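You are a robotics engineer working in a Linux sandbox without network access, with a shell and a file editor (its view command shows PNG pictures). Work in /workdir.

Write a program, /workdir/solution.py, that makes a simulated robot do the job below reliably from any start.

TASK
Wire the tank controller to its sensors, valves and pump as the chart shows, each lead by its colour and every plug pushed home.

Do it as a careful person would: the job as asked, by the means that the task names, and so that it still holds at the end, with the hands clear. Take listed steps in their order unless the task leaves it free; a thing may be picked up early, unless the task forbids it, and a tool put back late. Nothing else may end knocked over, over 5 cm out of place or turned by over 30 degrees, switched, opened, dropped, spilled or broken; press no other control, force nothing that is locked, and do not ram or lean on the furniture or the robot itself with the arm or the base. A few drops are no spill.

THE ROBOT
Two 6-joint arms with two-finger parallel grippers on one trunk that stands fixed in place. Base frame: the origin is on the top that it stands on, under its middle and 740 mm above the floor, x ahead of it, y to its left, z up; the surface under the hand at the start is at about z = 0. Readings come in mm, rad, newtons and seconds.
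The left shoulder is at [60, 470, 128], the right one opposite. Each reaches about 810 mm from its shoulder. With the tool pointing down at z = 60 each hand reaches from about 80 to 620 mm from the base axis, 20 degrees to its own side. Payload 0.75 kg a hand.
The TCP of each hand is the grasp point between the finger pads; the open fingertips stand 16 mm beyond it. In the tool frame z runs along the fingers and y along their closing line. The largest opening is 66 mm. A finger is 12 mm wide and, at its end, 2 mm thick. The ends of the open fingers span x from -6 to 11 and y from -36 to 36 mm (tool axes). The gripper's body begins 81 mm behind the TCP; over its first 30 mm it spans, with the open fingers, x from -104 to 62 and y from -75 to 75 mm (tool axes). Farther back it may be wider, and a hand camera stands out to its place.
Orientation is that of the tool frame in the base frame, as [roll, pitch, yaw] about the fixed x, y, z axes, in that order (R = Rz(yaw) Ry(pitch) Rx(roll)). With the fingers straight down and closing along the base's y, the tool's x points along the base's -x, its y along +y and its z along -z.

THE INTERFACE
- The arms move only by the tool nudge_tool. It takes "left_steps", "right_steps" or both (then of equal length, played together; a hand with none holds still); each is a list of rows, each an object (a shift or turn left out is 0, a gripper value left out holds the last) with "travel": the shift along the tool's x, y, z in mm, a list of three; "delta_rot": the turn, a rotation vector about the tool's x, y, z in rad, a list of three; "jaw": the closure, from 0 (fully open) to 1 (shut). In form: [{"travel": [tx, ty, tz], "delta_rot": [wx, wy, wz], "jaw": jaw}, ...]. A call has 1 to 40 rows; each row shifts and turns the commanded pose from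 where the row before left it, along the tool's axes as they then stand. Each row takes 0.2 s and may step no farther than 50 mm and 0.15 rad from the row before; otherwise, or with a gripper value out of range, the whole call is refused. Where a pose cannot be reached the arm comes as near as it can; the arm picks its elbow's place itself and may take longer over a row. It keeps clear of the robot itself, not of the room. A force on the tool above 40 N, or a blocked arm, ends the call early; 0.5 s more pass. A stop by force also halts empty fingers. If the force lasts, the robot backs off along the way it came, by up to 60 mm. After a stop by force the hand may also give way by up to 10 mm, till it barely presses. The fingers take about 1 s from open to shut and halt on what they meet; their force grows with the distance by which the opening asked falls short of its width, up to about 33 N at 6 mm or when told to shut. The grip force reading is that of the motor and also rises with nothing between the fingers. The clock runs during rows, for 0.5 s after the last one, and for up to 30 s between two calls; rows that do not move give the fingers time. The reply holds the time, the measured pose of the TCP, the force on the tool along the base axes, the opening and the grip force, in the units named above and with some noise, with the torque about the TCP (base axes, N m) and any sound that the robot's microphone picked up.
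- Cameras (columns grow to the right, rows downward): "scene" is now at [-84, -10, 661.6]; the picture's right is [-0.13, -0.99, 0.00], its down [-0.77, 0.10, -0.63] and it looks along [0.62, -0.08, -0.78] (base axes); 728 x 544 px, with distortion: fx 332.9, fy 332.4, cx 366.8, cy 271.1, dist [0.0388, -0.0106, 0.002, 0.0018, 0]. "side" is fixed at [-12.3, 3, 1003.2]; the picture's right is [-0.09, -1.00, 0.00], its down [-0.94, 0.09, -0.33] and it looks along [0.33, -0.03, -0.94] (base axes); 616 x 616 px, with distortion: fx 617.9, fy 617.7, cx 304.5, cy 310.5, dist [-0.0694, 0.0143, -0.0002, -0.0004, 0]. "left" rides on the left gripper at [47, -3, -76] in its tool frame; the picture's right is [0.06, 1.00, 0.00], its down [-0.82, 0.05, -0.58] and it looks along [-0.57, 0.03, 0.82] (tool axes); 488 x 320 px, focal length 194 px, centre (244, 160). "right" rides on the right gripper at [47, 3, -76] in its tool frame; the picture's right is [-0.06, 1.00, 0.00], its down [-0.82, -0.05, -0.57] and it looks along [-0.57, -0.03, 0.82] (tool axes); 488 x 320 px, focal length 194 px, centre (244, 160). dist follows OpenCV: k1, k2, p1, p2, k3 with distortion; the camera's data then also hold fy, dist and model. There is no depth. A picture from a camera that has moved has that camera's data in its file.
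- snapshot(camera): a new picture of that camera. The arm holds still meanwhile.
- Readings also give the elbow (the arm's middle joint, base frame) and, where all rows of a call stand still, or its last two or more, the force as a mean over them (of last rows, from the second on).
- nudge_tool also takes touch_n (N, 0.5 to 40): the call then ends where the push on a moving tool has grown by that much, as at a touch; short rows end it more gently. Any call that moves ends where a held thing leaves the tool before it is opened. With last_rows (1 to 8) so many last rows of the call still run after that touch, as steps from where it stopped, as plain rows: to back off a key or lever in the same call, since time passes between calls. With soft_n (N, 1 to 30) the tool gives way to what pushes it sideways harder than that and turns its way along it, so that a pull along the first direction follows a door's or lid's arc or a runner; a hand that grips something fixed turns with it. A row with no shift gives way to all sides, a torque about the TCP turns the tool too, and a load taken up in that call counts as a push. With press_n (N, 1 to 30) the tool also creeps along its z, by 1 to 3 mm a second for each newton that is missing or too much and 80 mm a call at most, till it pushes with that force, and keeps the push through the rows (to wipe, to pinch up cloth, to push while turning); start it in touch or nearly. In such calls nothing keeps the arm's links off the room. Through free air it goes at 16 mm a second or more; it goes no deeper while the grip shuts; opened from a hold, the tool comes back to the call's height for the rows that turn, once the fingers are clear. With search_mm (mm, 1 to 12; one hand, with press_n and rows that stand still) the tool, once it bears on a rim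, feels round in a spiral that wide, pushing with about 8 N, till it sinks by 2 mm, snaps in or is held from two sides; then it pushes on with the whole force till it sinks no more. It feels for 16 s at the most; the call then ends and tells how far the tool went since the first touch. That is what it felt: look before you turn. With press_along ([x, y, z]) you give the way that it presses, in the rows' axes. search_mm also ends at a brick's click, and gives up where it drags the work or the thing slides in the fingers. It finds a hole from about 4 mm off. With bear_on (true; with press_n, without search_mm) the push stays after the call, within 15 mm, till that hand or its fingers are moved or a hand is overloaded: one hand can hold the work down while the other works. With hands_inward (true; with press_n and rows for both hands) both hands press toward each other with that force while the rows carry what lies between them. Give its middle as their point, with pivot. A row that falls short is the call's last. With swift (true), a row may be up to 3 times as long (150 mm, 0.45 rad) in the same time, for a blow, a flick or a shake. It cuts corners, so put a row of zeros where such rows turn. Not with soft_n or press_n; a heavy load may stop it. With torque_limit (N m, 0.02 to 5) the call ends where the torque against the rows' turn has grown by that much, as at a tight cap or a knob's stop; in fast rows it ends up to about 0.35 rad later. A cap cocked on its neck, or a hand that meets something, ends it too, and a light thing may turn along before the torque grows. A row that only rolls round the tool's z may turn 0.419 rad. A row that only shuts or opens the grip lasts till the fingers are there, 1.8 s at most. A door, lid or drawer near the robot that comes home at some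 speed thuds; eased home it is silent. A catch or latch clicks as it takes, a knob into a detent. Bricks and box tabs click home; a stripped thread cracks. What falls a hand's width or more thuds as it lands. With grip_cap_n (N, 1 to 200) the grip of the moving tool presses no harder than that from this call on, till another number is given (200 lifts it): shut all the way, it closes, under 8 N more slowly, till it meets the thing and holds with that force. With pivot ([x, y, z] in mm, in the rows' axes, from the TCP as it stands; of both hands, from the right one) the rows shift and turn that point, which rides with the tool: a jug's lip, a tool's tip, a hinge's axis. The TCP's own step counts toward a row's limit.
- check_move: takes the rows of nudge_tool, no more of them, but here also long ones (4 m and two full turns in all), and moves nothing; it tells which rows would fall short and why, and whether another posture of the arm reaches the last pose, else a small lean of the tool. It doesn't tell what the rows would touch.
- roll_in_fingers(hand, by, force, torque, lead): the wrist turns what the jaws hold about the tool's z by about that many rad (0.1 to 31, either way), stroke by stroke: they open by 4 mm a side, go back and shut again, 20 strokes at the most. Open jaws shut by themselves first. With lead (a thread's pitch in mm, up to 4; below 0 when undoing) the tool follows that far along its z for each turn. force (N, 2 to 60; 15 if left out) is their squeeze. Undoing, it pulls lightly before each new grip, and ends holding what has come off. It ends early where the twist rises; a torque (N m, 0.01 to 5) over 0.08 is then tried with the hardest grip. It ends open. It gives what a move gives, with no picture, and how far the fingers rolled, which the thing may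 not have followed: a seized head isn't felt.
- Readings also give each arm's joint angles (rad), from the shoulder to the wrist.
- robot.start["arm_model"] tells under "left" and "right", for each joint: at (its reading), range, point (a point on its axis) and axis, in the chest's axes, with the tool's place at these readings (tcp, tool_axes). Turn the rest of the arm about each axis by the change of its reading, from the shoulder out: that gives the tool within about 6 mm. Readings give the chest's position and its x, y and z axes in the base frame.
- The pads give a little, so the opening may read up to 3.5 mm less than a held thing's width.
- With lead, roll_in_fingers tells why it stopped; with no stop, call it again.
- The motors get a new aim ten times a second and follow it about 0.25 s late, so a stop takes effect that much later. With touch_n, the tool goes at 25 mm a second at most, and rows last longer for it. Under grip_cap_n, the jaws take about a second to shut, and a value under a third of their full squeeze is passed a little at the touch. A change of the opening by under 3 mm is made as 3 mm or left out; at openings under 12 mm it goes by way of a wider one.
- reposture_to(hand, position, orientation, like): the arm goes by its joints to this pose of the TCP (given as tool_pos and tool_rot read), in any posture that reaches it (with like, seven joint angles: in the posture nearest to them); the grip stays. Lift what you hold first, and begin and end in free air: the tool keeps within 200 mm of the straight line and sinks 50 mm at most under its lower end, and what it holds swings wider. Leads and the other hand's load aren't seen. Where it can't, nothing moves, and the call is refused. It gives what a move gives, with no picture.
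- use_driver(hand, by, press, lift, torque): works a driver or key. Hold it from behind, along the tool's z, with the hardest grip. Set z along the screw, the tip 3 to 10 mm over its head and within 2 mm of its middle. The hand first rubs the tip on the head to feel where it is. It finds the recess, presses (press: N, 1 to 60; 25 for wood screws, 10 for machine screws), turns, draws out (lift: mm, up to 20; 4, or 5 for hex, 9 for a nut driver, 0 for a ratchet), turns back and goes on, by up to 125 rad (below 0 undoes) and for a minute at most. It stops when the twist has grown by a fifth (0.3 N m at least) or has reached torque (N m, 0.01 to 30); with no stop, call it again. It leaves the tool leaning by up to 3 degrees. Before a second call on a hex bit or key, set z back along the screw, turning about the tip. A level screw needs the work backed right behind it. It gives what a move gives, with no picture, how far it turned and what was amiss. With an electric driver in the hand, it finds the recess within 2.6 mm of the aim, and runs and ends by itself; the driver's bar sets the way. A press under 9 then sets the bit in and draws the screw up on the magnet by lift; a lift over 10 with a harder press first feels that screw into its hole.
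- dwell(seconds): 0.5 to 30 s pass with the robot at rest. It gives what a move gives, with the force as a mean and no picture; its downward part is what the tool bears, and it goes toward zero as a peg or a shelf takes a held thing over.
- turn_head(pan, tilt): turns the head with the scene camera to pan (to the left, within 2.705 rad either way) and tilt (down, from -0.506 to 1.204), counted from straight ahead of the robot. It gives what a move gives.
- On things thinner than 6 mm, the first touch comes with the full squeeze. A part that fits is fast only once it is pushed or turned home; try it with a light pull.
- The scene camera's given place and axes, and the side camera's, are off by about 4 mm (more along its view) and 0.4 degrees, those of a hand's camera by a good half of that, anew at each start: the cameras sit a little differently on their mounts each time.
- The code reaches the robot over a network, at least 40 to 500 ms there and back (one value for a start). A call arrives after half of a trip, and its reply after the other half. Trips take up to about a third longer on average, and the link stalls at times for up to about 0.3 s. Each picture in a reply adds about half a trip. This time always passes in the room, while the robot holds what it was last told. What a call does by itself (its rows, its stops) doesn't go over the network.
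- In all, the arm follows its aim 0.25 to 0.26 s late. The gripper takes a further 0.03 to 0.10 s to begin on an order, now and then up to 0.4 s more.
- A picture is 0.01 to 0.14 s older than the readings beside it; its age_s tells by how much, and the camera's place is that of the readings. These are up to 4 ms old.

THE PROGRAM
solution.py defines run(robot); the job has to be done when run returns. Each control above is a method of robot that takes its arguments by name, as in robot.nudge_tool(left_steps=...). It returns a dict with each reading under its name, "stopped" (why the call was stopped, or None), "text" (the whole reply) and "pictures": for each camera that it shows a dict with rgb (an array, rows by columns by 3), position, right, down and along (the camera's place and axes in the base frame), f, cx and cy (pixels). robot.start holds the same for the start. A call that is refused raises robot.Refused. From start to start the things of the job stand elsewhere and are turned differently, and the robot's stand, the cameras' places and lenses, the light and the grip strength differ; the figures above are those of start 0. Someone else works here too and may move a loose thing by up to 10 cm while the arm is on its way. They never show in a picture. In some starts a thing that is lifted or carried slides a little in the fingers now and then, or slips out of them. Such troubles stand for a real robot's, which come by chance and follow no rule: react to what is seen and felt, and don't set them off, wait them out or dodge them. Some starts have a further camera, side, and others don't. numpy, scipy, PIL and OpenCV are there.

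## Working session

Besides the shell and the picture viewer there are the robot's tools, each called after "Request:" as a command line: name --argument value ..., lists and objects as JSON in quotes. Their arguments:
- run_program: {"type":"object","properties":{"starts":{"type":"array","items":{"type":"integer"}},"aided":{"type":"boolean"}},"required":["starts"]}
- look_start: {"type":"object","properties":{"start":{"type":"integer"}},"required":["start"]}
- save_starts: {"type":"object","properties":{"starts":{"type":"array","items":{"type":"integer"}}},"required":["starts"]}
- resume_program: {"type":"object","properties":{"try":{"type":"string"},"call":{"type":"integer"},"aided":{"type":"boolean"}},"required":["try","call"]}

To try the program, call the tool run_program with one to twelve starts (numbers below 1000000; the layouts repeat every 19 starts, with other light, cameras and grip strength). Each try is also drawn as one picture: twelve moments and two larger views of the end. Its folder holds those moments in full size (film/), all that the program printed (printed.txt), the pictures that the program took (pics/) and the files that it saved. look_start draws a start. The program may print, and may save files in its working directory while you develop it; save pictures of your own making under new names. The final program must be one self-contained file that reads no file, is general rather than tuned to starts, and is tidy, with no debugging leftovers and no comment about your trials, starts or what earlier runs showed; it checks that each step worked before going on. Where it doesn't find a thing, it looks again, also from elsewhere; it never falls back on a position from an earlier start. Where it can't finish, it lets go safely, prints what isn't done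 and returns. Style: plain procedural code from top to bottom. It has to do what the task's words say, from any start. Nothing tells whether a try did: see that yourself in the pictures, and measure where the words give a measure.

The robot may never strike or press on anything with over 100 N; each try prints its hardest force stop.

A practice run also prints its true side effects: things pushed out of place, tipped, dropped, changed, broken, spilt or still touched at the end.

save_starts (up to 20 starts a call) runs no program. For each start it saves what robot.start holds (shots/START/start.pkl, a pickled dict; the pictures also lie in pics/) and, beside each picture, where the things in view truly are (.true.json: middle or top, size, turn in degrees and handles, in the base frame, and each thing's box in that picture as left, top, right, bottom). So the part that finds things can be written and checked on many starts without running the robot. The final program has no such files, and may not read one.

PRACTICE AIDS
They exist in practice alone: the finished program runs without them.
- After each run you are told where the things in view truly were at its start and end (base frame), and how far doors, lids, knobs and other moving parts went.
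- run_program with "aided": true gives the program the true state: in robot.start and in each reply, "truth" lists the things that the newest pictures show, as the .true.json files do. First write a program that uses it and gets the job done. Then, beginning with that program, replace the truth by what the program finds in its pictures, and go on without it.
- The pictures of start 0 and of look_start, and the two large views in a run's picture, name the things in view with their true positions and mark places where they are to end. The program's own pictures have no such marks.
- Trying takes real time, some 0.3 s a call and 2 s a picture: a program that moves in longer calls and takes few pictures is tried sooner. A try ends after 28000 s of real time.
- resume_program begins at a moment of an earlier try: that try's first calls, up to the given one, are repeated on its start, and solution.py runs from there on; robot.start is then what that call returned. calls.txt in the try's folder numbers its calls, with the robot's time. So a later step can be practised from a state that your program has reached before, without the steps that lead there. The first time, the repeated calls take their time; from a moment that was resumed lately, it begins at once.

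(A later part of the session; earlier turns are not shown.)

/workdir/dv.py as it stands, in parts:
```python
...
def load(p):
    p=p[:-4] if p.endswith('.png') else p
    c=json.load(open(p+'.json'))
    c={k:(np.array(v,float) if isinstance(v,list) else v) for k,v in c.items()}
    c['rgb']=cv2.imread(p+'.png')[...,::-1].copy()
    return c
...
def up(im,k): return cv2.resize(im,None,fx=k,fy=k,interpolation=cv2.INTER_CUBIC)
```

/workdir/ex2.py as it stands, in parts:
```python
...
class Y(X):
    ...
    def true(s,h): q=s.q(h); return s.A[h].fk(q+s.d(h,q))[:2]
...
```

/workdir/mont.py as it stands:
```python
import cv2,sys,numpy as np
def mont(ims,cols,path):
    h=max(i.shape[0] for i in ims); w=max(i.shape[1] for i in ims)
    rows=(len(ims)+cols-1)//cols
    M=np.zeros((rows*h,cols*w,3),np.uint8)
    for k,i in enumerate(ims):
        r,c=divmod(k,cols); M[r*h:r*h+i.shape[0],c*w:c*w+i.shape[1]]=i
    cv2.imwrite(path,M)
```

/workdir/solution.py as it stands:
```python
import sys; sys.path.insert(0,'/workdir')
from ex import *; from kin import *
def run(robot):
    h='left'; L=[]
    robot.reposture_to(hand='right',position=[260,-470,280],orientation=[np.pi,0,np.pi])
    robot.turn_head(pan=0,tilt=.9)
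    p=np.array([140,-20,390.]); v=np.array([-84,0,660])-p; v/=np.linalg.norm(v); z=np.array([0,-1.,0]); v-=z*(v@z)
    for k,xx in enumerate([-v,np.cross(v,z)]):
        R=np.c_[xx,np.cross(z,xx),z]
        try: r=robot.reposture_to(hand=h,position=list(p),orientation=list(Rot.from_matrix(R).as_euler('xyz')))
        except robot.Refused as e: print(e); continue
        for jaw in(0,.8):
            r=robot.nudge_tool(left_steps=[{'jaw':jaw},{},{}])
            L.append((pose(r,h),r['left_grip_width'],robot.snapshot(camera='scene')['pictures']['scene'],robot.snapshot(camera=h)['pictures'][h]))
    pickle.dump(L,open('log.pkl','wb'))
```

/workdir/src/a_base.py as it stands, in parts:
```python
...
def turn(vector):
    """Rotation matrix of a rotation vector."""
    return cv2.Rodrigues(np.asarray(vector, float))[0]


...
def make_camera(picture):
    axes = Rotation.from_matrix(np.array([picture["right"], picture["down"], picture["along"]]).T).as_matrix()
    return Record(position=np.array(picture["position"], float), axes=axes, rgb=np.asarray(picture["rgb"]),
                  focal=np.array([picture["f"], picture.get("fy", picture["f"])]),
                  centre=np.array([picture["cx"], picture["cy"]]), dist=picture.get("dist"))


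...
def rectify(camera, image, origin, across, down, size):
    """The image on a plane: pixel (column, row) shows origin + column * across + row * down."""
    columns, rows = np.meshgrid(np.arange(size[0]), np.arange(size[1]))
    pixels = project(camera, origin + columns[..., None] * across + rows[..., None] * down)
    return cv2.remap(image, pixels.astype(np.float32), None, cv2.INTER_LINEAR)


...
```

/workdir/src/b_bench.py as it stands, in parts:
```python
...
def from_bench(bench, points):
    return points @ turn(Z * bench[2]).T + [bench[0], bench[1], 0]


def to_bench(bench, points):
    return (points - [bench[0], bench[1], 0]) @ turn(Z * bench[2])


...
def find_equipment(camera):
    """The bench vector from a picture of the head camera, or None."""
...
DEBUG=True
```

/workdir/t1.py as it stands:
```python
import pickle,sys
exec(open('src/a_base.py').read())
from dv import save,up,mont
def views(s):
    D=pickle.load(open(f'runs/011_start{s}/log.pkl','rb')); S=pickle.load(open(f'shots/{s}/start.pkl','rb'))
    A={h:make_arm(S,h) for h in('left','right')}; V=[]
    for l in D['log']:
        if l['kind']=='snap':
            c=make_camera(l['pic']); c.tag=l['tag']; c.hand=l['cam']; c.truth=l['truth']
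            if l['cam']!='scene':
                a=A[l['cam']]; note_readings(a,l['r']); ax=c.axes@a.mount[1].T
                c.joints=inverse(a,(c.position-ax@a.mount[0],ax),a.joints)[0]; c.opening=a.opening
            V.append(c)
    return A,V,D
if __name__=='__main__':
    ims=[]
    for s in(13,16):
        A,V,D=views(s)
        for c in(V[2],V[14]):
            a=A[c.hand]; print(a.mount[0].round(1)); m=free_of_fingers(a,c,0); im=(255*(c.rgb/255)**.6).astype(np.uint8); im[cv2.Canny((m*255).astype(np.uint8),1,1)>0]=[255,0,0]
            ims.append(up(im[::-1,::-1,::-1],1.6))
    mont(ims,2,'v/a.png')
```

```bash
cd /workdir; python3 - <<'E'
import pickle
D=pickle.load(open('runs/011_start3/log.pkl','rb'))
print(D.keys())
l=D['log'][5]; print(l.keys()); r=l['r']; print({k:(v if k!='pictures' else '') for k,v in r.items() if k!='truth'})
S=pickle.load(open('shots/0/start.pkl','rb')); print(S['arm_model']['left'])
E
cat runs/011_start3/solution.py 2>/dev/null | head -50
```

```text
dict_keys(['log', 'start', 'X', 'Y'])
dict_keys(['kind', 'cam', 'tag', 'pic', 'r', 'truth'])
{'stopped': None, 'text': 'time_s: 10.9\nleft_tool_pos: [291.5, 224.0, 175.8]\nleft_tool_rot: [-3.122, 0.611, -3.129]\nleft_force: [-0.1, 0.2, 1.9]\nleft_mean force: [0.2, -0.03, 2.28]\nleft_ft_torque: [0.04, 0.11, 0.09]\nleft_grip_width: 66.0\nleft_gripper_force: 0.0\nleft_joint angles: [1.122, -0.244, 0.0, 2.133, -0.632, 1.044, 1.396]\nleft_elbow: [54.1, 483.1, 433.8]\nright_tool_pos: [259.8, -469.7, 278.6]\nright_tool_rot: [3.131, -0.005, 3.138]\nright_force: [3.2, -0.3, 1.8]\nright_mean force: [2.43, -0.17, 1.91]\nright_ft_torque: [0.01, 0.05, -0.01]\nright_grip_width: 66.0\nright_gripper_force: 0.1\nright_joint angles: [-0.009, -0.504, 0.0, 1.878, 0.01, 1.775, -0.005]\nright_elbow: [-32.9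, -469.0, 419.1]\nchest position: [0.1, -0.1, 127.9]\nchest axes: [[1.0, 0.0, 0.0], [0.0, 1.0, 0.0], [0.0, 0.0, 1.0]]\nhead pan, tilt: [0.0, 0.949]', 'time_s': 10.9, 'left_tool_pos': [291.5, 224.0, 175.8], 'left_tool_rot': [-3.122, 0.611, -3.129], 'left_force': [-0.1, 0.2, 1.9], 'left_mean force': [0.2, -0.03, 2.28], 'left_ft_torque': [0.04, 0.11, 0.09], 'left_grip_width': 66.0, 'left_gripper_force': 0.0, 'left_joint angles': [1.122, -0.244, 0.0, 2.133, -0.632, 1.044, 1.396], 'left_elbow': [54.1, 483.1, 433.8], 'right_tool_pos': [259.8, -469.7, 278.6], 'right_tool_rot': [3.131, -0.005, 3.138], 'right_force': [3.2, -0.3, 1.8], 'right_mean force': [2.43, -0.17, 1.91], 'right_ft_torque': [0.01, 0.05, -0.01], 'right_grip_width': 66.0, 'right_gripper_force': 0.1, 'right_joint angles': [-0.009, -0.504, 0.0, 1.878, 0.01, 1.775, -0.005], 'right_elbow': [-32.9, -469.0, 419.1], 'chest position': [0.1, -0.1, 127.9], 'chest axes': [[1.0, 0.0, 0.0], [0.0, 1.0, 0.0], [0.0, 0.0, 1.0]], 'head pan, tilt': [0.0, 0.949], 'pictures': ''}
{'at': [0.94195, 0.49288, 0.0, 0.81629, 0.00087, 1.84953, 0.93427], 'range': [[-3.05433, 3.05433], [-1.81514, 1.22173], [0.0, 0.0], [0.03491, 3.10669], [-3.05433, 3.05433], [-1.8326, 2.19911], [-3.05433, 3.05433]], 'point': [[60.0, 470.0, -48.0], [60.0, 470.0, 0.0], [60.0, 470.0, 0.0], [174.3, 312.8, 236.2], [288.0, 156.6, 287.9], [344.8, 78.4, 313.8], [343.7, 79.8, 209.0]], 'axis': [[0.0, 0.0, -1.0], [0.8087, 0.5882, 0.0], [0.0, 0.0, 0.0], [0.8087, 0.5882, 0.0], [-0.5682, 0.7812, -0.2587], [0.8088, 0.588, -0.0009], [0.0108, -0.0133, 0.9999]], 'slides': [False, False, False, False, False, False, False], 'tcp': [342.7, 81.1, 114.1], 'tool_axes': [[-0.9999, 0.007, 0.0101], [0.0072, 0.9999, 0.0132], [-0.01, 0.0133, -0.9999]]}
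import sys; sys.path.insert(0,'/workdir')
from ex import *; from kin import *; import dv, cv2
def run(robot):
    S=robot.start; A={h:Arm(S['arm_model'][h],np.array([0,0,128.])) for h in('left','right')}
    st={'r':S}; LOG=[]; cmd={h:pose(S,h) for h in A}
    def Q(h): return A[h].ik(*pose(st['r'],h),np.array(st['r'][h+'_joint angles'])[IDX])
    cq={h:Q(h) for h in A}
    def jmove(T,hold=0):
        n=1
        for h in T:
            a=A[h].fk(cq[h]); b=A[h].fk(T[h]); n=max(n,int(np.linalg.norm(a[0]-b[0])/32)+1,int(abs(T[h]-cq[h]).max()/.09)+1)
        K={}
        for h in T:
            R=[]
            for k in range(1,n+1):
                nx=A[h].fk(cq[h]+(T[h]-cq[h])*k/n)[:2]; R+=rows(*cmd[h],*nx,step=49,rs=.149); cmd[h]=nx
            K[h+'_steps']=R
        m=max(map(len,K.values()))+hold
        for k in K: K[k]+=[{}]*(m-len(K[k]))
        q0={h:Q(h) for h in T}
        r=st['r']=robot.nudge_tool(**K)
        ex=[l for l in r['text'].split('\n') if 'reach' in l or 'stop' in l]
        if ex: print(ex)
        for h in T:
            LOG.append(dict(kind='move',hand=h,q0=q0[h],q=Q(h),c0=cq[h],c=T[h],t=r['time_s'],r=r)); cq[h]=T[h]
    def snap(c,tag=''):
        r=robot.snapshot(camera=c); LOG.append(dict(kind='snap',cam=c,tag=tag,pic=r['pictures'][c],r=st['r'],truth=r.get('truth'))); return r
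    sg={'left':1,'right':-1}
    def park(h): return A[h].ik(np.array([260,sg[h]*470,280.]),down(),cq[h])
    jmove({h:park(h) for h in A})
    st['r']=robot.turn_head(pan=0,tilt=.95)
    r=snap('scene'); c=r['pictures']['scene']
    hsv=cv2.cvtColor(c['rgb'],cv2.COLOR_RGB2HSV)
    top=dv.warp(c,[560,300,0],[0,-2,0],[-2,0,0],300,150); hsv=cv2.cvtColor(top,cv2.COLOR_RGB2HSV)
    m=((hsv[...,0]>78)&(hsv[...,0]<102)&(hsv[...,1]>115)).astype(np.uint8); m=cv2.morphologyEx(m,cv2.MORPH_OPEN,np.ones((3,3)))
    n,lab,stt,_=cv2.connectedComponentsWithStats(m); b=stt[1+stt[1:,4].argmax()]
    X=560-2*(b[1]+b[3]); Yc=300-2*(b[0]+b[2]/2); print('bench',X,Yc,b)
    rng=np.random.default_rng(1)
    for h in A:
        s=sg[h]
        def view(t,d,yaw,lean,roll=0,off=25,tag=''):
            R=down(s*yaw,-lean,s*roll); v=R@[-np.sin(np.radians(off)),0,np.cos(np.radians(off))]
            p=np.array([X+t[0],Yc+s*t[1],t[2]])-v*d-R@[47,0,-76]
            q=A[h].ik(p,R,cq[h]); print(tag,p.round(),q.round(2))
            jmove({h:q}); st['r']=robot.dwell(seconds=.5); LOG.append(dict(kind='dwell',hand=h,q=Q(h),t=st['r']['time_s'])); snap(h,tag)
        view((0,300,50),260,0,35,0,18,'dev far')
        view((0,0,50),260,0,35,0,18,'ctl far')
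        view((0,20,50),190,-35,30,0,18,'ctl')
        view((0,40,50),190,25,30,0,18,'ctl')
        view((0,46,50),170,0,10,0,40,'ctl')
```

```bash
cd /workdir; cat runs/013_start0/solution.py; head -c 2500 runs/013_start0/out.txt; grep -h -m3 -i heard runs/00[6-9]_start0/printed.txt | head
```

```text
import sys; sys.path.insert(0,'/workdir')
from ex2 import *
K=np.array([75,250,250,70,135,9.])
def run(robot):
    out=open('out.txt','w'); sys.stdout=open('junk.txt','w')
    x=Y(robot); h='left'; A=x.A[h]
    L=pickle.load(open('/workdir/runs/005_start0/log.pkl','rb')); x.cmd=L[-1]['cmd']; x.r=L[-1]['r']
    def rep(t):
        r=x.snap(h,t); p,R=x.true(h); print(t,[(t['centre'],t['tilt']) for t in r['truth'] if t['name']=='yellow plug'][0], (p-[395.5,71.3,50.6]).round(1),x.r[h+'_force'],file=out,flush=True)
    def push(F):
        q=x.q(h); c=A.ik(*x.cmd[h],q); J=A.fk(q)[2][:3]/1000
        x.go(h,*A.fk(c+J.T@[F,0,0]/K)[:2],step=6,hold=1)
    for dy,dz in [(1.5,0),(-1.5,0),(0,1.5),(0,-1.5),(2.5,0),(-2.5,0),(0,2.5),(0,-2.5),(3.5,0),(-3.5,0),(0,3.5),(0,-3.5)]:
        print('---',dy,dz,file=out)
        x.to(h,[378,71.3+dy,50.6+dz],down(0,-15),n=2)
        x.to(h,[384,71.3+dy,50.6+dz],down(0,-15),n=5,tol=.8); rep('pre')
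        x.to(h,[389,71.3+dy,50.6+dz],down(0,-15),n=1)
        c0=x.cmd[h]
        push(4); p=x.true(h)[0]; print('   4N',(p-[395.5,71.3,50.6]).round(1),file=out)
        push(8); rep('12N')
        x.go(h,*c0,step=10)
    x.done()
--- 1.5 0
pre ([396.0, 73.0, 42.0], 91) [-10.    0.9   1.8] [-1.2, 1.3, -0.1]
   4N [-9.4 -2.9  4.9]
12N ([396.0, 69.0, 45.0], 91) [-9.3 -2.9  4.9] [-19.4, 8.7, -1.0]
--- -1.5 0
pre ([393.0, 72.0, 41.0], 91) [-13.   -0.3   0.3] [-3.9, 4.5, -0.6]
   4N [-9.6 -6.9  5.6]
12N ([396.0, 64.0, 46.0], 92) [-9.3 -7.4  5.2] [-16.6, 2.0, 3.0]
--- 0 1.5
pre ([394.0, 71.0, 42.0], 92) [-12.1  -1.    1.9] [2.2, -3.9, -0.9]
   4N [-9.2 -3.2  6.2]
12N ([396.0, 69.0, 46.0], 92) [-9.1 -3.4  6.2] [-20.1, 6.4, 0.1]
--- 0 -1.5
pre ([394.0, 72.0, 39.0], 92) [-11.7  -0.3  -1.1] [-3.4, 5.2, -0.2]
   4N [-9.2 -5.3  3.7]
12N ([396.0, 67.0, 44.0], 92) [-9.1 -5.5  3.6] [-16.8, 1.4, 1.8]
--- 2.5 0
pre ([394.0, 76.0, 41.0], 92) [-11.7   3.4   0.5] [0.3, 0.8, 0.5]
   4N [-9.1 -3.7  4.9]
12N ([396.0, 68.0, 45.0], 92) [-9.1 -3.8  4.9] [-18.7, 7.5, 0.8]
--- -2.5 0
pre ([394.0, 70.0, 41.0], 92) [-11.2  -2.3   0.7] [-0.8, 1.4, 1.3]
   4N [-9.1 -6.9  5.1]
12N ([396.0, 65.0, 45.0], 92) [-9.  -7.   5.1] [-19.8, 6.3, 0.4]
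--- 0 2.5
pre ([395.0, 72.0, 43.0], 92) [-10.9  -0.2   2.1] [-3.3, 3.6, -1.7]
   4N [-9.2 -5.2  7.2]
12N ([396.0, 67.0, 48.0], 92) [-9.1 -5.   7.3] [-17.5, 4.1, -0.3]
--- 0 -2.5
pre ([395.0, 72.0, 39.0], 92) [-10.3  -0.7  -1.6] [1.2, -0.7, 2.1]
   4N [-7.3 -0.7 -1.3]
12N ([400.0, 71.0, 39.0], 92) [-5.3 -0.4 -1.1] [-13.4, 3.9, -2.5]
--- 3.5 0
pre ([394.0, 76.0, 38.0], 90) [-11.2   3.8  -1.3] [3.8, -6.4, -0.4]
   4N [-9.1 -0.1  4.2]
12N ([396.0, 72.0, 44.0], 90) [-8.9 -0.1  4.2] [-15.7, 2.9, 1.9]
--- -3.5 0
pre ([395.0, 69.0, 41.0], 90) [-10.7  -3.3   0.8] [-0.3, 1.8, 0.6]
   4N [-9.2 -6.7  4.6]
12N ([396.0, 65.0, 45.0], 90) [-9.1 -6.7  4.6] [-17.1, 3.2, -0.1]
--- 0 3.5
pre ([394.0, 73.0, 44.0], 90) [-11.1   0.2   3.8] [-0.2, 1.3, 1.1]
   4N [-9.1 -3.5  9. ]
12N ([396.0, 69.0, 49.0], 90) [-9.  -3.5  9. ] [-20.5, 8.9, -0.6]
--- 0 -3.5
pre ([396.0, 70.0, 40.0], 91) [-9.8 -1.4 -0.7] [-0.3, -0.1, -0.3]
   4N [-6.7 -1.  -0.1]
12N ([400.0, 71.0, 40.0], 90) [-5.  -0.5  0.2] [-13.8, 4.5, -2.6]
    ['heard: snap']
```

```bash
cd /workdir; cat > t6.py <<'E'
from t1 import *
exec(open('src/b_bench.py').read()); DEBUG=False
ims=[]
for s in(3,10,11,12,13,16):
    A,V,D=views(s); c=V[0]; b=find_equipment(c); B=turn(Z*b[2])
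    up_=B@np.array([np.sin(.35),0,np.cos(.35)])
    im=rectify(c,c.rgb,from_bench(b,np.array([170,320,0.]))+420*up_,-B@Y*1.25,-up_*1.25,(512,340))
    ims.append((255*(im/255)**.8).astype(np.uint8)[...,::-1])
mont(ims,3,'v/a.png')
import json
for s in range(19):
    S=pickle.load(open(f'shots/{s}/start.pkl','rb')); b=find_equipment(make_camera(S['pictures']['scene']))
    T=[t for t in json.load(open(f'shots/{s}/pics/000_scene.true.json'))['things'] if 'chart' in t['name']][0]
    print(s,None if b is None else (b[:2].round(),round(np.degrees(b[2]),1),b[3:],to_bench(b,np.array(T['centre'])).round()),T['yaw'],T['size'])
E
python3 t6.py
```

```text
0 (array([414., -16.]), np.float64(0.0), array([ 321.,  200., -199., -300., -397.]), array([220., -14., 187.])) -90.0 [420.0, 185.0, 373.0]
1 (array([414., -74.]), np.float64(0.0), array([ 316.,  197., -197., -295., -393.]), array([221., -16., 187.])) -90.0 [420.0, 185.0, 373.0]
2 (array([376., -22.]), np.float64(0.0), array([ 323.,  201., -201., -302., -403.]), array([208.,  -8., 187.])) -90.0 [420.0, 185.0, 373.0]
3 (array([416., -66.]), np.float64(0.0), array([ 320.,  201., -199., -298., -398.]), array([214., -34., 187.])) -90.0 [420.0, 185.0, 373.0]
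4 (array([428.,  28.]), np.float64(0.0), array([ 321.,  201., -200., -300., -400.]), array([205.,  -5., 187.])) -91.0 [420.0, 185.0, 373.0]
5 (array([422.,  32.]), np.float64(0.0), array([ 322.,  200., -198., -299., -397.]), array([209.,  -2., 187.])) -90.0 [420.0, 185.0, 373.0]
6 (array([372.,  28.]), np.float64(0.0), array([ 320.,  200., -199., -301., -404.]), array([212.,  -8., 187.])) -90.0 [420.0, 185.0, 373.0]
7 (array([418., -66.]), np.float64(0.0), array([ 316.,  198., -199., -299., -399.]), array([216.,  22., 187.])) -90.0 [420.0, 185.0, 373.0]
8 (array([378., -70.]), np.float64(0.0), array([ 317.,  199., -202., -301., -402.]), array([205., -13., 187.])) -89.0 [420.0, 185.0, 373.0]
9 (array([380.,  76.]), np.float64(0.0), array([ 329.,  204., -203., -305., -407.]), array([205.,  -6., 187.])) -90.0 [420.0, 185.0, 373.0]Traceback (most recent call last):
  File "/workdir/t6.py", line 13, in <module>
    T=[t for t in json.load(open(f'shots/{s}/pics/000_scene.true.json'))['things'] if 'chart' in t['name']][0]
      ~~~~~~~~~~~~~~~~~~~~~~~~~~~~~~~~~~~~~~~~~~~~~~~~~~~~~~~~~~~~~~~~~~~~~~~~~~~~~~~~~~~~~~~~~~~~~~~~~~~~~^^^
IndexError: list index out of range
```

View /workdir/v/a.png

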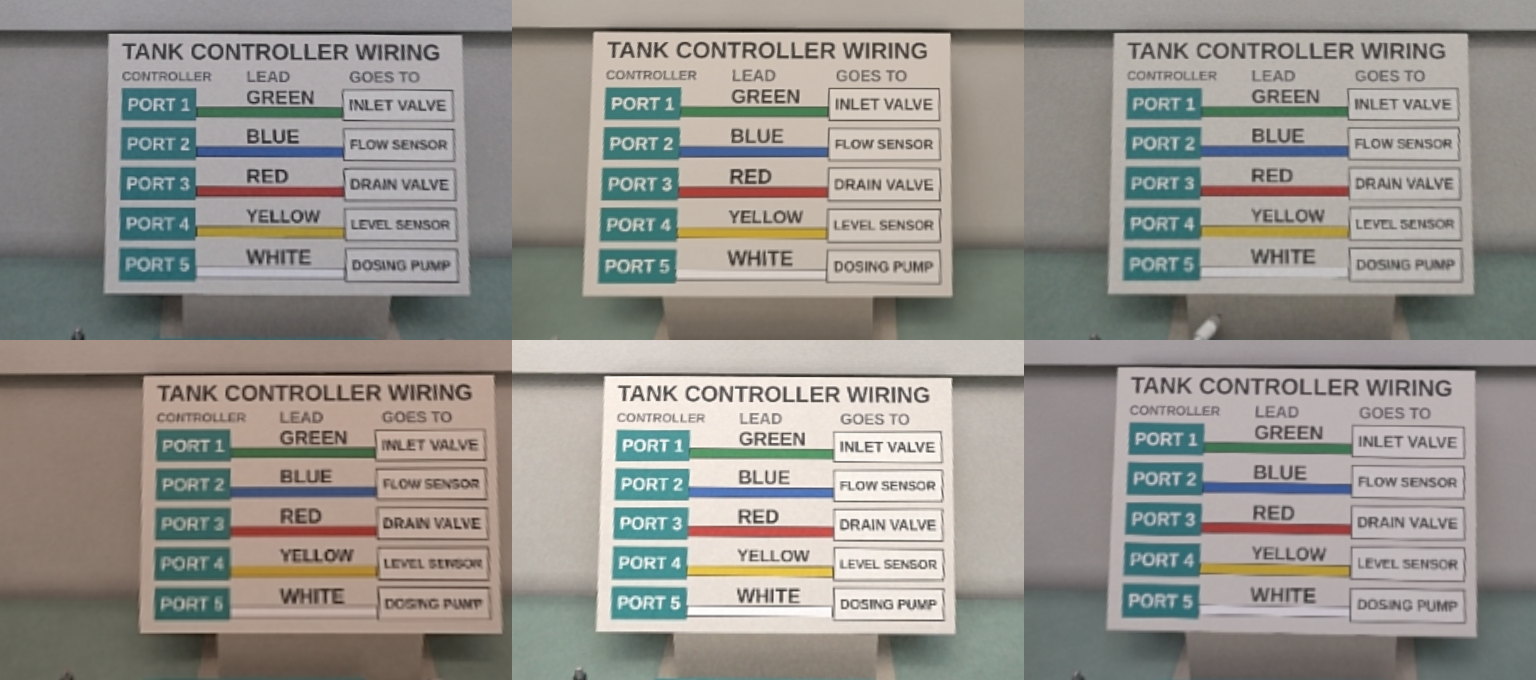

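```bash
cd /workdir; mkdir -p old; cp -r src old/src0; cat > src/a_base.py <<'E'
"""Wires the tank controller to its devices as the chart shows.

Lengths are in mm, angles in rad, forces in N. Once the equipment is found, places are in the bench
frame: origin on the mat under the middle port, x into the front faces, y along the row, z up.
A pose is a position and a matrix whose columns are the axes.
"""
from itertools import product
from types import SimpleNamespace as Record

import cv2
import numpy as np
from scipy.ndimage import distance_transform_edt, map_coordinates
from scipy.optimize import least_squares, linear_sum_assignment
from scipy.spatial.transform import Rotation

X, Y, Z = np.eye(3)


class Trouble(Exception):
    """A step did not work out."""


# ---------------------------------------------------------------- geometry

FINGERS_DOWN = np.diag([-1.0, 1.0, -1.0])


def unit(v):
    return v / np.linalg.norm(v, axis=-1, keepdims=True)


def wrap(angle):
    return (angle + np.pi) % (2 * np.pi) - np.pi


def turn(vector):
    """Rotation matrix of a rotation vector."""
    return cv2.Rodrigues(np.asarray(vector, float))[0]


def turn_vector(matrix):
    return Rotation.from_matrix(matrix).as_rotvec()


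def tool_axes(heading, lean, roll=0.0):
    """Fingers down with the tool's -x toward heading, leaning back and rolled about that heading."""
    return turn(Z * heading) @ turn(X * roll) @ turn(-Y * lean) @ FINGERS_DOWN


def tool_angles(axes):
    heading, roll, pitch = Rotation.from_matrix(axes @ FINGERS_DOWN).as_euler("ZXY")
    return np.array([heading, -pitch, roll])


def shifted(pose, shift):
    return pose[0] + shift, pose[1]


def to_bench(place, pose):
    """A pose of the base frame in the bench frame, whose x, y and heading are place."""
    back = turn(-Z * place[2])
    return back @ (pose[0] - [place[0], place[1], 0]), back @ pose[1]


def to_base(place, pose):
    forth = turn(Z * place[2])
    return forth @ pose[0] + [place[0], place[1], 0], forth @ pose[1]


# ---------------------------------------------------------------- arm model

JOINTS = [0, 1, 3, 4, 5, 6]

# What the calibration finds for each arm, and how far each value may be off at first.
JOINT_ERROR, CAMERA_SHIFT, CAMERA_TURN, BENCH, DEVICES = (slice(0, 6), slice(6, 9), slice(9, 12), slice(12, 15),
                                                          slice(15, 20))
SPREAD = np.r_[[0.035] * 6, [2.4] * 3, [0.004] * 3, 5, 5, 0.02, [5] * 5]


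def make_arm(start, name):
    model = start["arm_model"][name]
    chest = np.array(start["chest position"]).round()
    arm = Record(name=name, side=1 if name == "left" else -1, zero=np.array(model["at"])[JOINTS],
                 limits=np.array(model["range"])[JOINTS], points=np.array(model["point"])[JOINTS] + chest,
                 axes=unit(np.array(model["axis"])[JOINTS]), tcp=np.array(model["tcp"]) + chest,
                 tool=Rotation.from_matrix(np.array(model["tool_axes"]).T).as_matrix(),
                 fit=np.zeros(len(SPREAD)), first_fit=None, views=[],
                 command=None, way=np.zeros(6), drag=np.zeros((2, 6)), parked=False, holding=False)
    note_readings(arm, start)
    camera = make_camera(start["pictures"][name])
    position, axes = arm.read
    arm.mount = (axes.T @ (camera.position - position), axes.T @ camera.axes)
    return arm


def note_readings(arm, reply):
    arm.read = (np.array(reply[arm.name + "_tool_pos"], float),
                Rotation.from_euler("xyz", reply[arm.name + "_tool_rot"]).as_matrix())
    arm.joints = inverse(arm, arm.read, np.array(reply[arm.name + "_joint angles"])[JOINTS])[0]
    arm.opening = reply[arm.name + "_grip_width"]
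    arm.force = np.array(reply[arm.name + "_force"])


def forward(arm, joints):
    """TCP position, tool axes and Jacobian in the base frame at these joint angles."""
    rotation, shift = np.eye(3), np.zeros(3)
    axes, points = np.empty((6, 3)), np.empty((6, 3))
    for j in range(6):
        axes[j], points[j] = rotation @ arm.axes[j], rotation @ arm.points[j] + shift
        rotation = rotation @ turn(arm.axes[j] * (joints[j] - arm.zero[j]))
        shift = points[j] - rotation @ arm.points[j]
    position = rotation @ arm.tcp + shift
    return position, rotation @ arm.tool, np.vstack([np.cross(axes, position - points).T, axes.T])


def inverse(arm, pose, joints):
    """Joint angles for a pose of the base frame, searched from the given ones, and whether they reach it."""
    joints = np.array(joints, float)
    for _ in range(25):
        position, axes, jacobian = forward(arm, joints)
        step = np.linalg.solve(jacobian, np.r_[pose[0] - position, turn_vector(pose[1] @ axes.T)])
        size = np.abs(step).max()
        joints += step * min(1.0, 0.35 / max(size, 1e-9))
        if size < 1e-3:
            return joints, True
    return joints, False


def true_pose(arm, joints=None, fit=None):
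    """Where the tool truly is in the bench frame when the joints read like this."""
    joints = arm.joints if joints is None else joints
    fit = arm.fit if fit is None else fit
    return to_bench(fit[BENCH], forward(arm, joints + fit[JOINT_ERROR])[:2])


def bearing(arm, pose):
    """The direction from the arm's shoulder to its wrist, with the tool at this pose of the base frame."""
    wrist = pose[0] - np.linalg.norm(arm.points[4] - arm.tcp) * pose[1][:, 2] - arm.points[0]
    return np.arctan2(wrist[1], wrist[0])


def posture(arm, pose, near=None, bend=0.45):
    """The joint readings that put the tool at a pose, or None if it is out of easy reach."""
    pose = to_base(arm.fit[BENCH], pose)
    if near is None:
        around = bearing(arm, pose)
        near = np.array([around * arm.axes[0, 2], 0.1, 1.7, 0, 1.3,
                         wrap(tool_angles(pose[1])[0] - around) * np.sign(arm.axes[5, 2])])
    joints, reached = inverse(arm, pose, near + arm.fit[JOINT_ERROR])
    joints -= arm.fit[JOINT_ERROR]
    inside = (joints > arm.limits[:, 0] + 0.05).all() and (joints < arm.limits[:, 1] - 0.05).all()
    return joints if reached and inside and joints[2] > bend and joints[4] > 0.2 else None


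# ---------------------------------------------------------------- cameras

def make_camera(picture):
    axes = Rotation.from_matrix(np.array([picture["right"], picture["down"], picture["along"]]).T).as_matrix()
    return Record(position=np.array(picture["position"], float), axes=axes, rgb=np.asarray(picture["rgb"]),
                  focal=np.array([picture["f"], picture.get("fy", picture["f"])]),
                  centre=np.array([picture["cx"], picture["cy"]]), dist=picture.get("dist"))


def placed(camera, position, axes):
    return Record(**{**vars(camera), "position": position, "axes": axes})


def nudged(camera, change):
    """The camera shifted by change[:3] and turned by change[3:6]."""
    return placed(camera, camera.position + change[:3], turn(change[3:6]) @ camera.axes)


def in_tool(arm, camera, fit=None):
    """A hand camera in its tool frame."""
    fit = arm.fit if fit is None else fit
    return placed(camera, arm.mount[0] + fit[CAMERA_SHIFT], turn(fit[CAMERA_TURN]) @ arm.mount[1])


def on_hand(arm, camera, fit=None):
    """A hand camera at its true place."""
    position, axes = true_pose(arm, camera.joints, fit)
    camera = in_tool(arm, camera, fit)
    return placed(camera, position + axes @ camera.position, axes @ camera.axes)


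def project(camera, points):
    local = (points - camera.position) @ camera.axes
    flat = local[..., :2] / np.maximum(local[..., 2:], 1.0)
    if camera.dist is not None:
        k1, k2, p1, p2, k3 = camera.dist
        x, y = np.clip(flat[..., 0], -1.6, 1.6), np.clip(flat[..., 1], -1.6, 1.6)
        r = x * x + y * y
        gain = 1 + r * (k1 + r * (k2 + r * k3))
        flat = np.stack([x * gain + 2 * p1 * x * y + p2 * (r + 2 * x * x),
                         y * gain + p1 * (r + 2 * y * y) + 2 * p2 * x * y], -1)
    return flat * camera.focal + camera.centre


def rectify(camera, image, origin, across, down, size):
    """The image on a plane: pixel (column, row) shows origin + column * across + row * down."""
    columns, rows = np.meshgrid(np.arange(size[0]), np.arange(size[1]))
    pixels = project(camera, origin + columns[..., None] * across + rows[..., None] * down)
    return cv2.remap(image, pixels.astype(np.float32), None, cv2.INTER_LINEAR)


def sample(image, pixels):
    return map_coordinates(image, [pixels[..., 1], pixels[..., 0]], order=1, cval=0.0)


def finger_corners(opening, side):
    """Corners of one finger in the tool frame, from the tip up."""
    return np.array([[x, side * (opening / 2 + y), z]
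                     for z, xs, ys in ((16, (-4, 9), (0, 2)), (-38, (-23, 25), (4, 24)), (-55, (-30, 30), (5, 27)))
                     for x in xs for y in ys], float)


def free_of_fingers(arm, camera, margin=5):
    """1 where the fingers do not hide the view."""
    mask = np.ones(camera.rgb.shape[:2], np.uint8)
    for side in (1, -1):
        outline = project(in_tool(arm, camera), finger_corners(camera.opening, side))
        cv2.fillConvexPoly(mask, cv2.convexHull(outline.astype(np.int32)), 0)
    return cv2.erode(mask, np.ones((2 * margin + 1,) * 2), borderValue=0).astype(np.float32)
E
cat > src/b_bench.py <<'E'


# ---------------------------------------------------------------- the equipment and its edges
# Sockets are numbered: first the ports from left to right, then the devices from left to right.

PORTS = 5
PORT_PLACES = 46.0 * (PORTS // 2 - np.arange(PORTS))
SOCKET_HEIGHT = 40.0
CONTROLLER_HEIGHT = 78.4
DEVICE_HEIGHT = 72.5
NAME_HEIGHT = 61.9


def label_edges(centre, across, along, count):
    """Points on the rim of a white label: place, direction toward the bright side, surface normal."""
    normal = unit(np.cross(across, along))
    edges = []
    for sign in (1, -1):
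        edges += [(centre + sign * along + t * across, -sign * unit(along), normal)
                  for t in np.linspace(-0.8, 0.8, count)]
        edges += [(centre + sign * across + t * along, -sign * unit(across), normal) for t in (-0.6, 0, 0.6)]
    return edges


def ring_edges(radius, sign, count):
    ways = [np.array([0, np.cos(a), np.sin(a)]) for a in np.arange(count) * 2 * np.pi / count]
    return [(SOCKET_HEIGHT * Z + radius * way, sign * way, -X) for way in ways]


PORT_EDGES = np.array(label_edges(np.array([-0.2, 0, 64.0]), -9.2 * Y, 8.3 * Z, 4)
                      + label_edges(np.array([15.0, 0, CONTROLLER_HEIGHT]), -10.2 * Y, 9.4 * X, 4)
                      + ring_edges(7.2, 1, 16) + ring_edges(9.75, -1, 16))
DEVICE_EDGES = np.array(label_edges(np.array([-0.2, 0, NAME_HEIGHT]), -31.2 * Y, 6.6 * Z, 7) + ring_edges(7.3, 1, 32))


def socket_edges(sockets):
    """Edge points around the given sockets, and the socket of each."""
    parts = [PORT_EDGES if socket < PORTS else DEVICE_EDGES for socket in sockets]
    return np.concatenate(parts), np.repeat(sockets, [len(part) for part in parts])


def socket_places(fit):
    """The y of every socket."""
    return np.r_[PORT_PLACES, fit[DEVICES]]


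def edge_places(fit, edges, owners):
    return edges[:, 0] + socket_places(fit)[owners, None] * Y


def picture_normals(camera, points, inward, along):
    """Pixels of edge points, and the edges' normals in the picture, toward the inward side."""
    pixels = project(camera, points)
    tangent = project(camera, points + 0.1 * along) - pixels
    normals = unit(np.c_[-tangent[:, 1], tangent[:, 0]] + 1e-12)
    return pixels, normals * np.sign((normals * (project(camera, points + 0.1 * inward) - pixels)).sum(1))[:, None]


def seen_edges(camera, points, edges):
    """Pixels and normals of the equipment's edges, and which of them face the camera."""
    pixels, normals = picture_normals(camera, points, edges[:, 1], np.cross(edges[:, 1], edges[:, 2]))
    sight = unit(points - camera.position)
    return pixels, normals, ((sight * edges[:, 2]).sum(1) < -0.35) & (sight @ camera.axes[:, 2] > 0.6)


def find_steps(image, pixels, normals, reach):
    """The sharpest rise of the image along each normal within reach: its pixel and its steepness."""
    offsets = np.arange(-reach - 0.5, reach + 0.51, 0.25)
    values = sample(image, pixels[:, None] + offsets[:, None] * normals[:, None])
    rise = values[:, 4:] - values[:, :-4]
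    best = rise.argmax(1)
    steepness = rise.max(1)
    near = np.abs(np.arange(rise.shape[1]) - best[:, None]) <= 5
    weights = np.maximum(rise - 0.6 * steepness[:, None], 0) * near + 1e-9
    found = (weights * offsets[2:-2]).sum(1) / weights.sum(1)
    return pixels + found[:, None] * normals, steepness * ((best > 0) & (best < rise.shape[1] - 1))


def edge_image(camera):
    """The red channel sets the labels and socket rings off best."""
    red = camera.rgb[..., 0].astype(np.float32)
    return cv2.GaussianBlur(red / np.percentile(red, 97), (0, 0), 0.6)


def slopes(camera, blur):
    image = cv2.GaussianBlur(edge_image(camera), (0, 0), blur)
    slope = np.dstack([cv2.Sobel(image, -1, 1, 0), cv2.Sobel(image, -1, 0, 1)])
    return slope / (np.linalg.norm(slope, axis=2, keepdims=True) + 0.2)


def agreement(slope, pixels, normals):
    """How well the picture's slopes agree with edges expected at these pixels."""
    columns = np.clip(pixels[..., 0].round().astype(int), 0, slope.shape[1] - 1)
    rows = np.clip(pixels[..., 1].round().astype(int), 0, slope.shape[0] - 1)
    return (slope[rows, columns] * normals).sum((-1, -2))


def tealness(rgb):
    return np.log((rgb[..., 1:].min(-1) + 12.0) / (rgb[..., 0] + 12.0))


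def find_controller(camera):
    """x, y and heading of the bench frame from a picture of the head camera, or None."""
    top = rectify(camera, tealness(camera.rgb), np.array([620, 400, 60.0]), -4 * Y, -4 * X, (200, 100))
    row, column = np.unravel_index(cv2.blur(top, (60, 25)).argmax(), top.shape)
    edges, owners = socket_edges(range(PORTS))
    points = edges[:, 0] + PORT_PLACES[owners, None] * Y
    slope = slopes(camera, 0.7)
    shifts = np.mgrid[-60:61:2, -70:71:2, 0:1].reshape(3, -1).T
    best_score, best_place = 0.15 * len(edges), None
    for heading in np.radians([-6, -3, 0, 3, 6]):
        place = np.array([580 - 4 * row, 400 - 4 * column, heading])
        trial = placed(camera, *to_bench(place, (camera.position, camera.axes)))
        scores = agreement(slope, project(trial, points + shifts[:, None]), seen_edges(trial, points, edges)[1])
        if scores.max() > best_score:
            best_score, best_place = scores.max(), place + turn(Z * heading) @ shifts[scores.argmax()]
    return best_place


def find_devices(camera):
    """The y of the five dark sockets beside the controller, or None."""
    face = cv2.blur(rectify(camera, edge_image(camera), np.array([0, -600, SOCKET_HEIGHT - 20]), Y, Z, (1201, 41)), (7, 5))
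    around = np.min([np.roll(face, shift, (0, 1))
                     for shift in ((0, 15), (0, -15), (14, 0), (14, 14), (14, -14), (-20, 0))], 0)
    places = np.arange(-600.0, 601)
    darkness = ((around - face) / (around + 0.1))[17:24].max(0)
    darkness *= (np.abs(places) > 150) & (np.abs(places) < 560) & (face[40] > 1.2 * face[3])
    found = []
    while len(found) < PORTS and darkness.max() > 0.1:
        found.append(places[darkness.argmax()])
        darkness[np.abs(places - found[-1]) < 60] = 0
    return sorted(found, reverse=True) if len(found) == PORTS else None


def rough_aim(camera, mask, points, edges, reach):
    """The turn of the camera that brings the expected edges roughly onto those in the picture."""
    slope = slopes(camera, 1.3) * mask[..., None]
    shifts = np.mgrid[-reach:reach + 1:2, -reach:reach + 1:2].reshape(2, -1).T
    best_score, best_turn = -np.inf, None
    for roll in 0.03 * np.arange(-(reach // 7), reach // 7 + 1):
        pixels, normals, facing = seen_edges(nudged(camera, np.r_[0, 0, 0, roll * camera.axes[:, 2]]), points, edges)
        scores = agreement(slope, pixels[facing] + shifts[:, None], normals[facing])
        right, down = shifts[scores.argmax()] * 0.9 / camera.focal
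        if scores.max() > best_score:
            best_score, best_turn = scores.max(), camera.axes @ [down, -right, roll]
    return np.r_[0, 0, 0, best_turn]


def match_edges(camera, mask, fit, sockets, reach, spread):
    """The change of the camera's pose that fits the edges around these sockets, and the edges found."""
    edges, owners = socket_edges(sockets)
    points = edge_places(fit, edges, owners)
    image = edge_image(camera)
    change = rough_aim(camera, mask, points, edges, reach)
    for reach in (4, 3, 2.5, 2, 1.5):
        pixels, normals, facing = seen_edges(nudged(camera, change), points, edges)
        found, steepness = find_steps(image, pixels, normals, reach)
        expected = facing & (sample(mask, pixels) > 0.99)
        good = expected & (steepness > 0.025)

        def misfit(change):
            apart = project(nudged(camera, change), points[good]) - found[good]
            return np.r_[(apart * normals[good]).sum(1) / 0.5, change / spread]

        result = least_squares(misfit, change, loss="soft_l1", x_scale=spread, ftol=1e-4)
        change = result.x
    good[good] = np.abs(result.fun[:-6]) < 1.6
    return Record(change=change, edges=edges[good], owners=owners[good], pixels=found[good], normals=normals[good],
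                  share=good.sum() / max(expected.sum(), 1))


# ---------------------------------------------------------------- calibrating an arm on the equipment

def calibrate(arm):
    """Fit the arm's errors and the equipment's place to all the arm's views of the equipment."""
    def misfit(fit):
        parts = [(fit - arm.first_fit) / SPREAD]
        for camera, match in arm.views:
            apart = project(on_hand(arm, camera, fit), edge_places(fit, match.edges, match.owners)) - match.pixels
            parts.append((apart * match.normals).sum(1) * 10 / np.sqrt(len(apart) + 40))
        return np.concatenate(parts)

    arm.fit = least_squares(misfit, arm.fit, x_scale=SPREAD, ftol=1e-3).x


def add_view(arm, camera):
    """Find the equipment in a hand picture and add it to the arm's calibration; False if it isn't found."""
    doubt = 1 / (1 + len(arm.views))
    sockets = range(2 * PORTS if arm.views else PORTS)
    match = match_edges(on_hand(arm, camera), free_of_fingers(arm, camera), arm.fit, sockets,
                        8 + 2 * int(18 * doubt), np.r_[[20 * doubt] * 3, [0.1] * 3])
    log('view', arm.name, len(match.pixels), round(match.share, 2), match.change.round(3))  #DBG
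    if match.share < 0.65 or len(match.pixels) < 30:
        return False
    arm.views.append((camera, match))
    calibrate(arm)
    return True
E
cat > lib.py <<'E'
import pickle,sys,glob,json,time,os
for f in sorted(glob.glob('/workdir/src/*.py')): exec(compile(open(f).read(),f,'exec'))
from dv import save,up,mont
np.set_printoptions(precision=2,suppress=True,linewidth=200)
VERB=[True]
def log(*a):
    if VERB[0]: print(*a)
def views(s):
    D=pickle.load(open(f'runs/011_start{s}/log.pkl','rb')); S=pickle.load(open(f'shots/{s}/start.pkl','rb'))
    A={h:make_arm(S,h) for h in('left','right')}; V=[]
    for l in D['log']:
        if l['kind']=='snap':
            c=make_camera(l['pic']); c.tag=l['tag']; c.hand=l['cam']; c.truth=l['truth']
            if l['cam']!='scene':
                a=A[l['cam']]; note_readings(a,l['r']); ax=c.axes@a.mount[1].T
                c.joints=inverse(a,(c.position-ax@a.mount[0],ax),a.joints)[0]; c.opening=a.opening
            V.append(c)
    return A,V,D
def gam(im,g=.7): return (255*(np.clip(im,0,255)/255)**g).astype(np.uint8)[...,::-1].copy()
def inb(b,c): return placed(c,*to_bench(b,(c.position,c.axes)))
E
cat > t3.py <<'E'
exec(open('lib.py').read())
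for s in range(19):
    S=pickle.load(open(f'shots/{s}/start.pkl','rb')); c=make_camera(S['pictures']['scene']); b=find_controller(c)
    print(s,b,find_devices(inb(b,c)),end=' | ')
print()
R={}
for s in(3,10,11,12,13,16):
    A,V,D=views(s); b=find_controller(V[0]); d=find_devices(inb(b,V[0])); VERB[0]=False
    for h,a in A.items():
        a.fit[BENCH]=b; a.fit[DEVICES]=d; a.first_fit=a.fit.copy()
        W=[c for c in V if c.hand==h]; W=W[1:6]+W[:1]+W[6:]; t=time.time()
        o=''.join('+' if add_view(a,c) else '-' for c in W)
        res=[np.sqrt(np.mean(((project(on_hand(a,c),edge_places(a.fit,m.edges,m.owners))-m.pixels)*m.normals).sum(1)**2)) for c,m in a.views]
        print(s,h,o,'%.1fs'%(time.time()-t),np.array(res),np.array([m.share for c,m in a.views])); print('   ',np.degrees(a.fit[:6]),a.fit[6:9],a.fit[12:]-a.first_fit[12:]*np.r_[1,1,1,0,0,0,0,0])
    R[s]=(A,V,b)
pickle.dump(R,open('cal.pkl','wb'))
E
python3 t3.py 2>&1 | sed 's/np.float64//g'
```

```text
0 [414. -16.   0.] [(321.0), (200.0), (-199.0), (-300.0), (-397.0)] | 1 [414. -74.   0.] [(316.0), (197.0), (-197.0), (-295.0), (-393.0)] | 2 [376. -22.   0.] [(323.0), (201.0), (-201.0), (-302.0), (-403.0)] | 3 [416. -66.   0.] [(320.0), (201.0), (-199.0), (-298.0), (-398.0)] | 4 [428.  28.   0.] [(321.0), (201.0), (-200.0), (-300.0), (-400.0)] | 5 [422.  32.   0.] [(322.0), (200.0), (-198.0), (-299.0), (-397.0)] | 6 [372.  28.   0.] [(320.0), (200.0), (-199.0), (-301.0), (-404.0)] | 7 [418. -66.   0.] [(316.0), (198.0), (-199.0), (-299.0), (-399.0)] | 8 [378. -70.   0.] [(317.0), (199.0), (-202.0), (-301.0), (-402.0)] | 9 [380.  76.   0.] [(329.0), (204.0), (-203.0), (-305.0), (-407.0)] | 10 [320. 132.   0.] [(318.0), (198.0), (-199.0), (-302.0), (-402.0)] | 11 [370. -16.   0.] [(318.0), (198.0), (-200.0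), (-301.0), (-400.0)] | 12 [412.  26.   0.] [(317.0), (198.0), (-199.0), (-297.0), (-396.0)] | 13 [410.  36.   0.] None | 14 [428.  28.   0.] [(326.0), (203.0), (-203.0), (-306.0), (-407.0)] | 15 [424.  34.   0.] [(320.0), (200.0), (-200.0), (-298.0), (-398.0)] | 16 [366.  78.   0.] [(323.0), (202.0), (-203.0), (-305.0), (-407.0)] | 17 [424.  86.   0.] [(320.0), (201.0), (-200.0), (-298.0), (-398.0)] | 18 [420.  30.   0.] [(315.0), (196.0), (-197.0), (-294.0), (-392.0)] | 
3 left +++++------ 0.7s [0.19 0.23 0.25 0.24 0.2 ] [0.83 0.79 0.79 1.   0.82]
    [ 1.97  0.1  -0.02 -0.56  0.79 -1.61] [-2.93  2.08  0.11] [ -15.15   31.32   -0.04  320.    201.   -201.8  -301.15 -397.  ]
3 right +++++++++--++ 1.2s [0.15 0.23 0.27 0.29 0.2  0.22 0.25 0.31 0.31 0.24 0.25] [1.   0.99 1.   1.   1.   1.   1.   1.   1.   1.   1.  ]
    [-0.37 -0.22 -0.01  3.22 -0.84  5.25] [-2.9  -1.58  4.42] [   2.83    1.45    0.01  320.    198.76 -200.07 -300.35 -400.48]
10 left ++++++++--- 0.9s [0.22 0.22 0.2  0.15 0.22 0.25 0.15 0.15] [1.   1.   1.   1.   1.   0.99 1.   1.  ]
    [-0.17 -0.46  0.15  0.68 -0.88 -0.4 ] [-1.76 -0.35  4.38] [   0.58   -0.77   -0.    319.74  199.99 -199.25 -301.   -401.  ]
10 right +++++++++--++ 1.2s [0.86 0.33 0.35 0.3  0.24 0.3  0.16 0.15 0.25 0.46 0.22] [1.   1.   1.   1.   1.   0.99 1.   1.   1.   1.   1.  ]
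    [ 1.41  0.43 -0.2  -3.48 -1.8  -4.82] [-1.08  2.67  0.98] [   0.38   -2.47    0.01  320.    200.73 -200.29 -300.06 -400.08]
11 left ++++++++--- 0.9s [0.25 0.24 0.27 0.27 0.26 0.27 0.18 0.18] [1. 1. 1. 1. 1. 1. 1. 1.]
    [ 1.18  0.27  0.17 -3.23 -2.03 -3.53] [-2.94  1.11  0.29] [   3.3    -3.51   -0.    319.56  199.62 -202.04 -300.   -400.  ]
11 right +++++------++ 0.9s [0.2  0.19 0.23 0.29 0.32 0.27 0.27] [0.85 0.76 0.81 0.98 0.76 0.68 0.67]
    [ 1.21 -0.01 -0.11  1.36  3.67  0.29] [-1.32 -0.42  3.89] [ -21.99  -39.47    0.03  320.    197.02 -198.91 -294.58 -400.  ]
12 left ++++++++--- 0.9s [0.33 0.21 0.29 0.27 0.19 0.22 0.21 0.24] [1.   0.98 1.   1.   1.   1.   1.   1.  ]
    [ 0.51 -0.22  0.43 -1.32  2.03  1.11] [-0.73  2.11  2.75] [  -2.55    4.07   -0.    320.02  199.89 -200.17 -297.   -396.  ]
12 right +++++------+- 0.9s [0.25 0.25 0.18 0.13 0.24 0.22] [0.85 0.8  0.98 1.   0.65 0.74]
    [-1.33  0.01  0.12 -0.85 -0.11  1.74] [ 3.02 -1.73  0.41] [  23.29   38.89   -0.03  318.    192.49 -199.39 -301.67 -396.  ]
13 left ++++++++--- 0.9s [0.25 0.2  0.23 0.18 0.19 0.23 0.14 0.17] [1.   0.99 1.   1.   1.   0.85 1.   1.  ]
    [ 0.02  0.22 -0.23  0.28  0.85 -0.65] [ 0.15 -1.04 -2.29] [   7.35   -8.47   -0.    320.15  199.88 -200.34 -295.   -395.  ]
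13 right +++++++++--++ 1.3s [0.42 0.33 0.32 0.31 0.3  0.36 0.16 0.16 0.16 0.28 0.26] [1.   0.99 1.   1.   0.94 0.91 1.   1.   1.   1.   1.  ]
    [ 0.45 -0.17 -0.2   1.24  0.43 -2.56] [1.3  1.47 0.42] [   2.22   -0.17    0.02  312.    198.42 -200.03 -299.94 -399.9 ]
16 left ++++++++--- 0.9s [0.3  0.24 0.24 0.28 0.26 0.26 0.14 0.22] [1.   1.   1.   1.   0.99 0.98 1.   1.  ]
    [ 0.13 -0.39 -0.1   0.48  1.33  2.61] [-2.29  0.32  0.01] [   2.01   -1.23   -0.01  319.71  199.92 -198.74 -303.   -406.  ]
16 right +++++++++--++ 1.2s [0.22 0.19 0.21 0.17 0.19 0.18 0.22 0.18 0.23 0.17 0.22] [1.   1.   1.   1.   1.   0.97 1.   1.   1.   1.   1.  ]
    [-0.62  0.27  0.02  2.06  1.1   1.4 ] [-0.22  0.33  3.04] [   1.16    2.99   -0.    321.    199.84 -199.82 -299.82 -399.79]
```

```bash
cd /workdir; cat > t4.py <<'E'
exec(open('lib.py').read())
ims=[]
for s,h in((3,'left'),(11,'right'),(12,'right')):
    A,V,D=views(s); b=find_controller(V[0]); d=find_devices(inb(b,V[0])); a=A[h]
    a.fit[BENCH]=b; a.fit[DEVICES]=d; a.first_fit=a.fit.copy()
    c=[c for c in V if c.hand==h][1]; im=gam(c.rgb); m=free_of_fingers(a,c); im[m==0]//=2
    e,o=socket_edges(range(10)); P=project(on_hand(a,c),edge_places(a.fit,e,o)); im=up(im,1.3)
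    for p in P: cv2.circle(im,tuple((p*1.3).astype(int)),1,(0,0,255),-1)
    ims.append(im[::-1,::-1])
mont(ims,3,'v/a.png')
E
python3 t4.py
```

```text
(no output)
```

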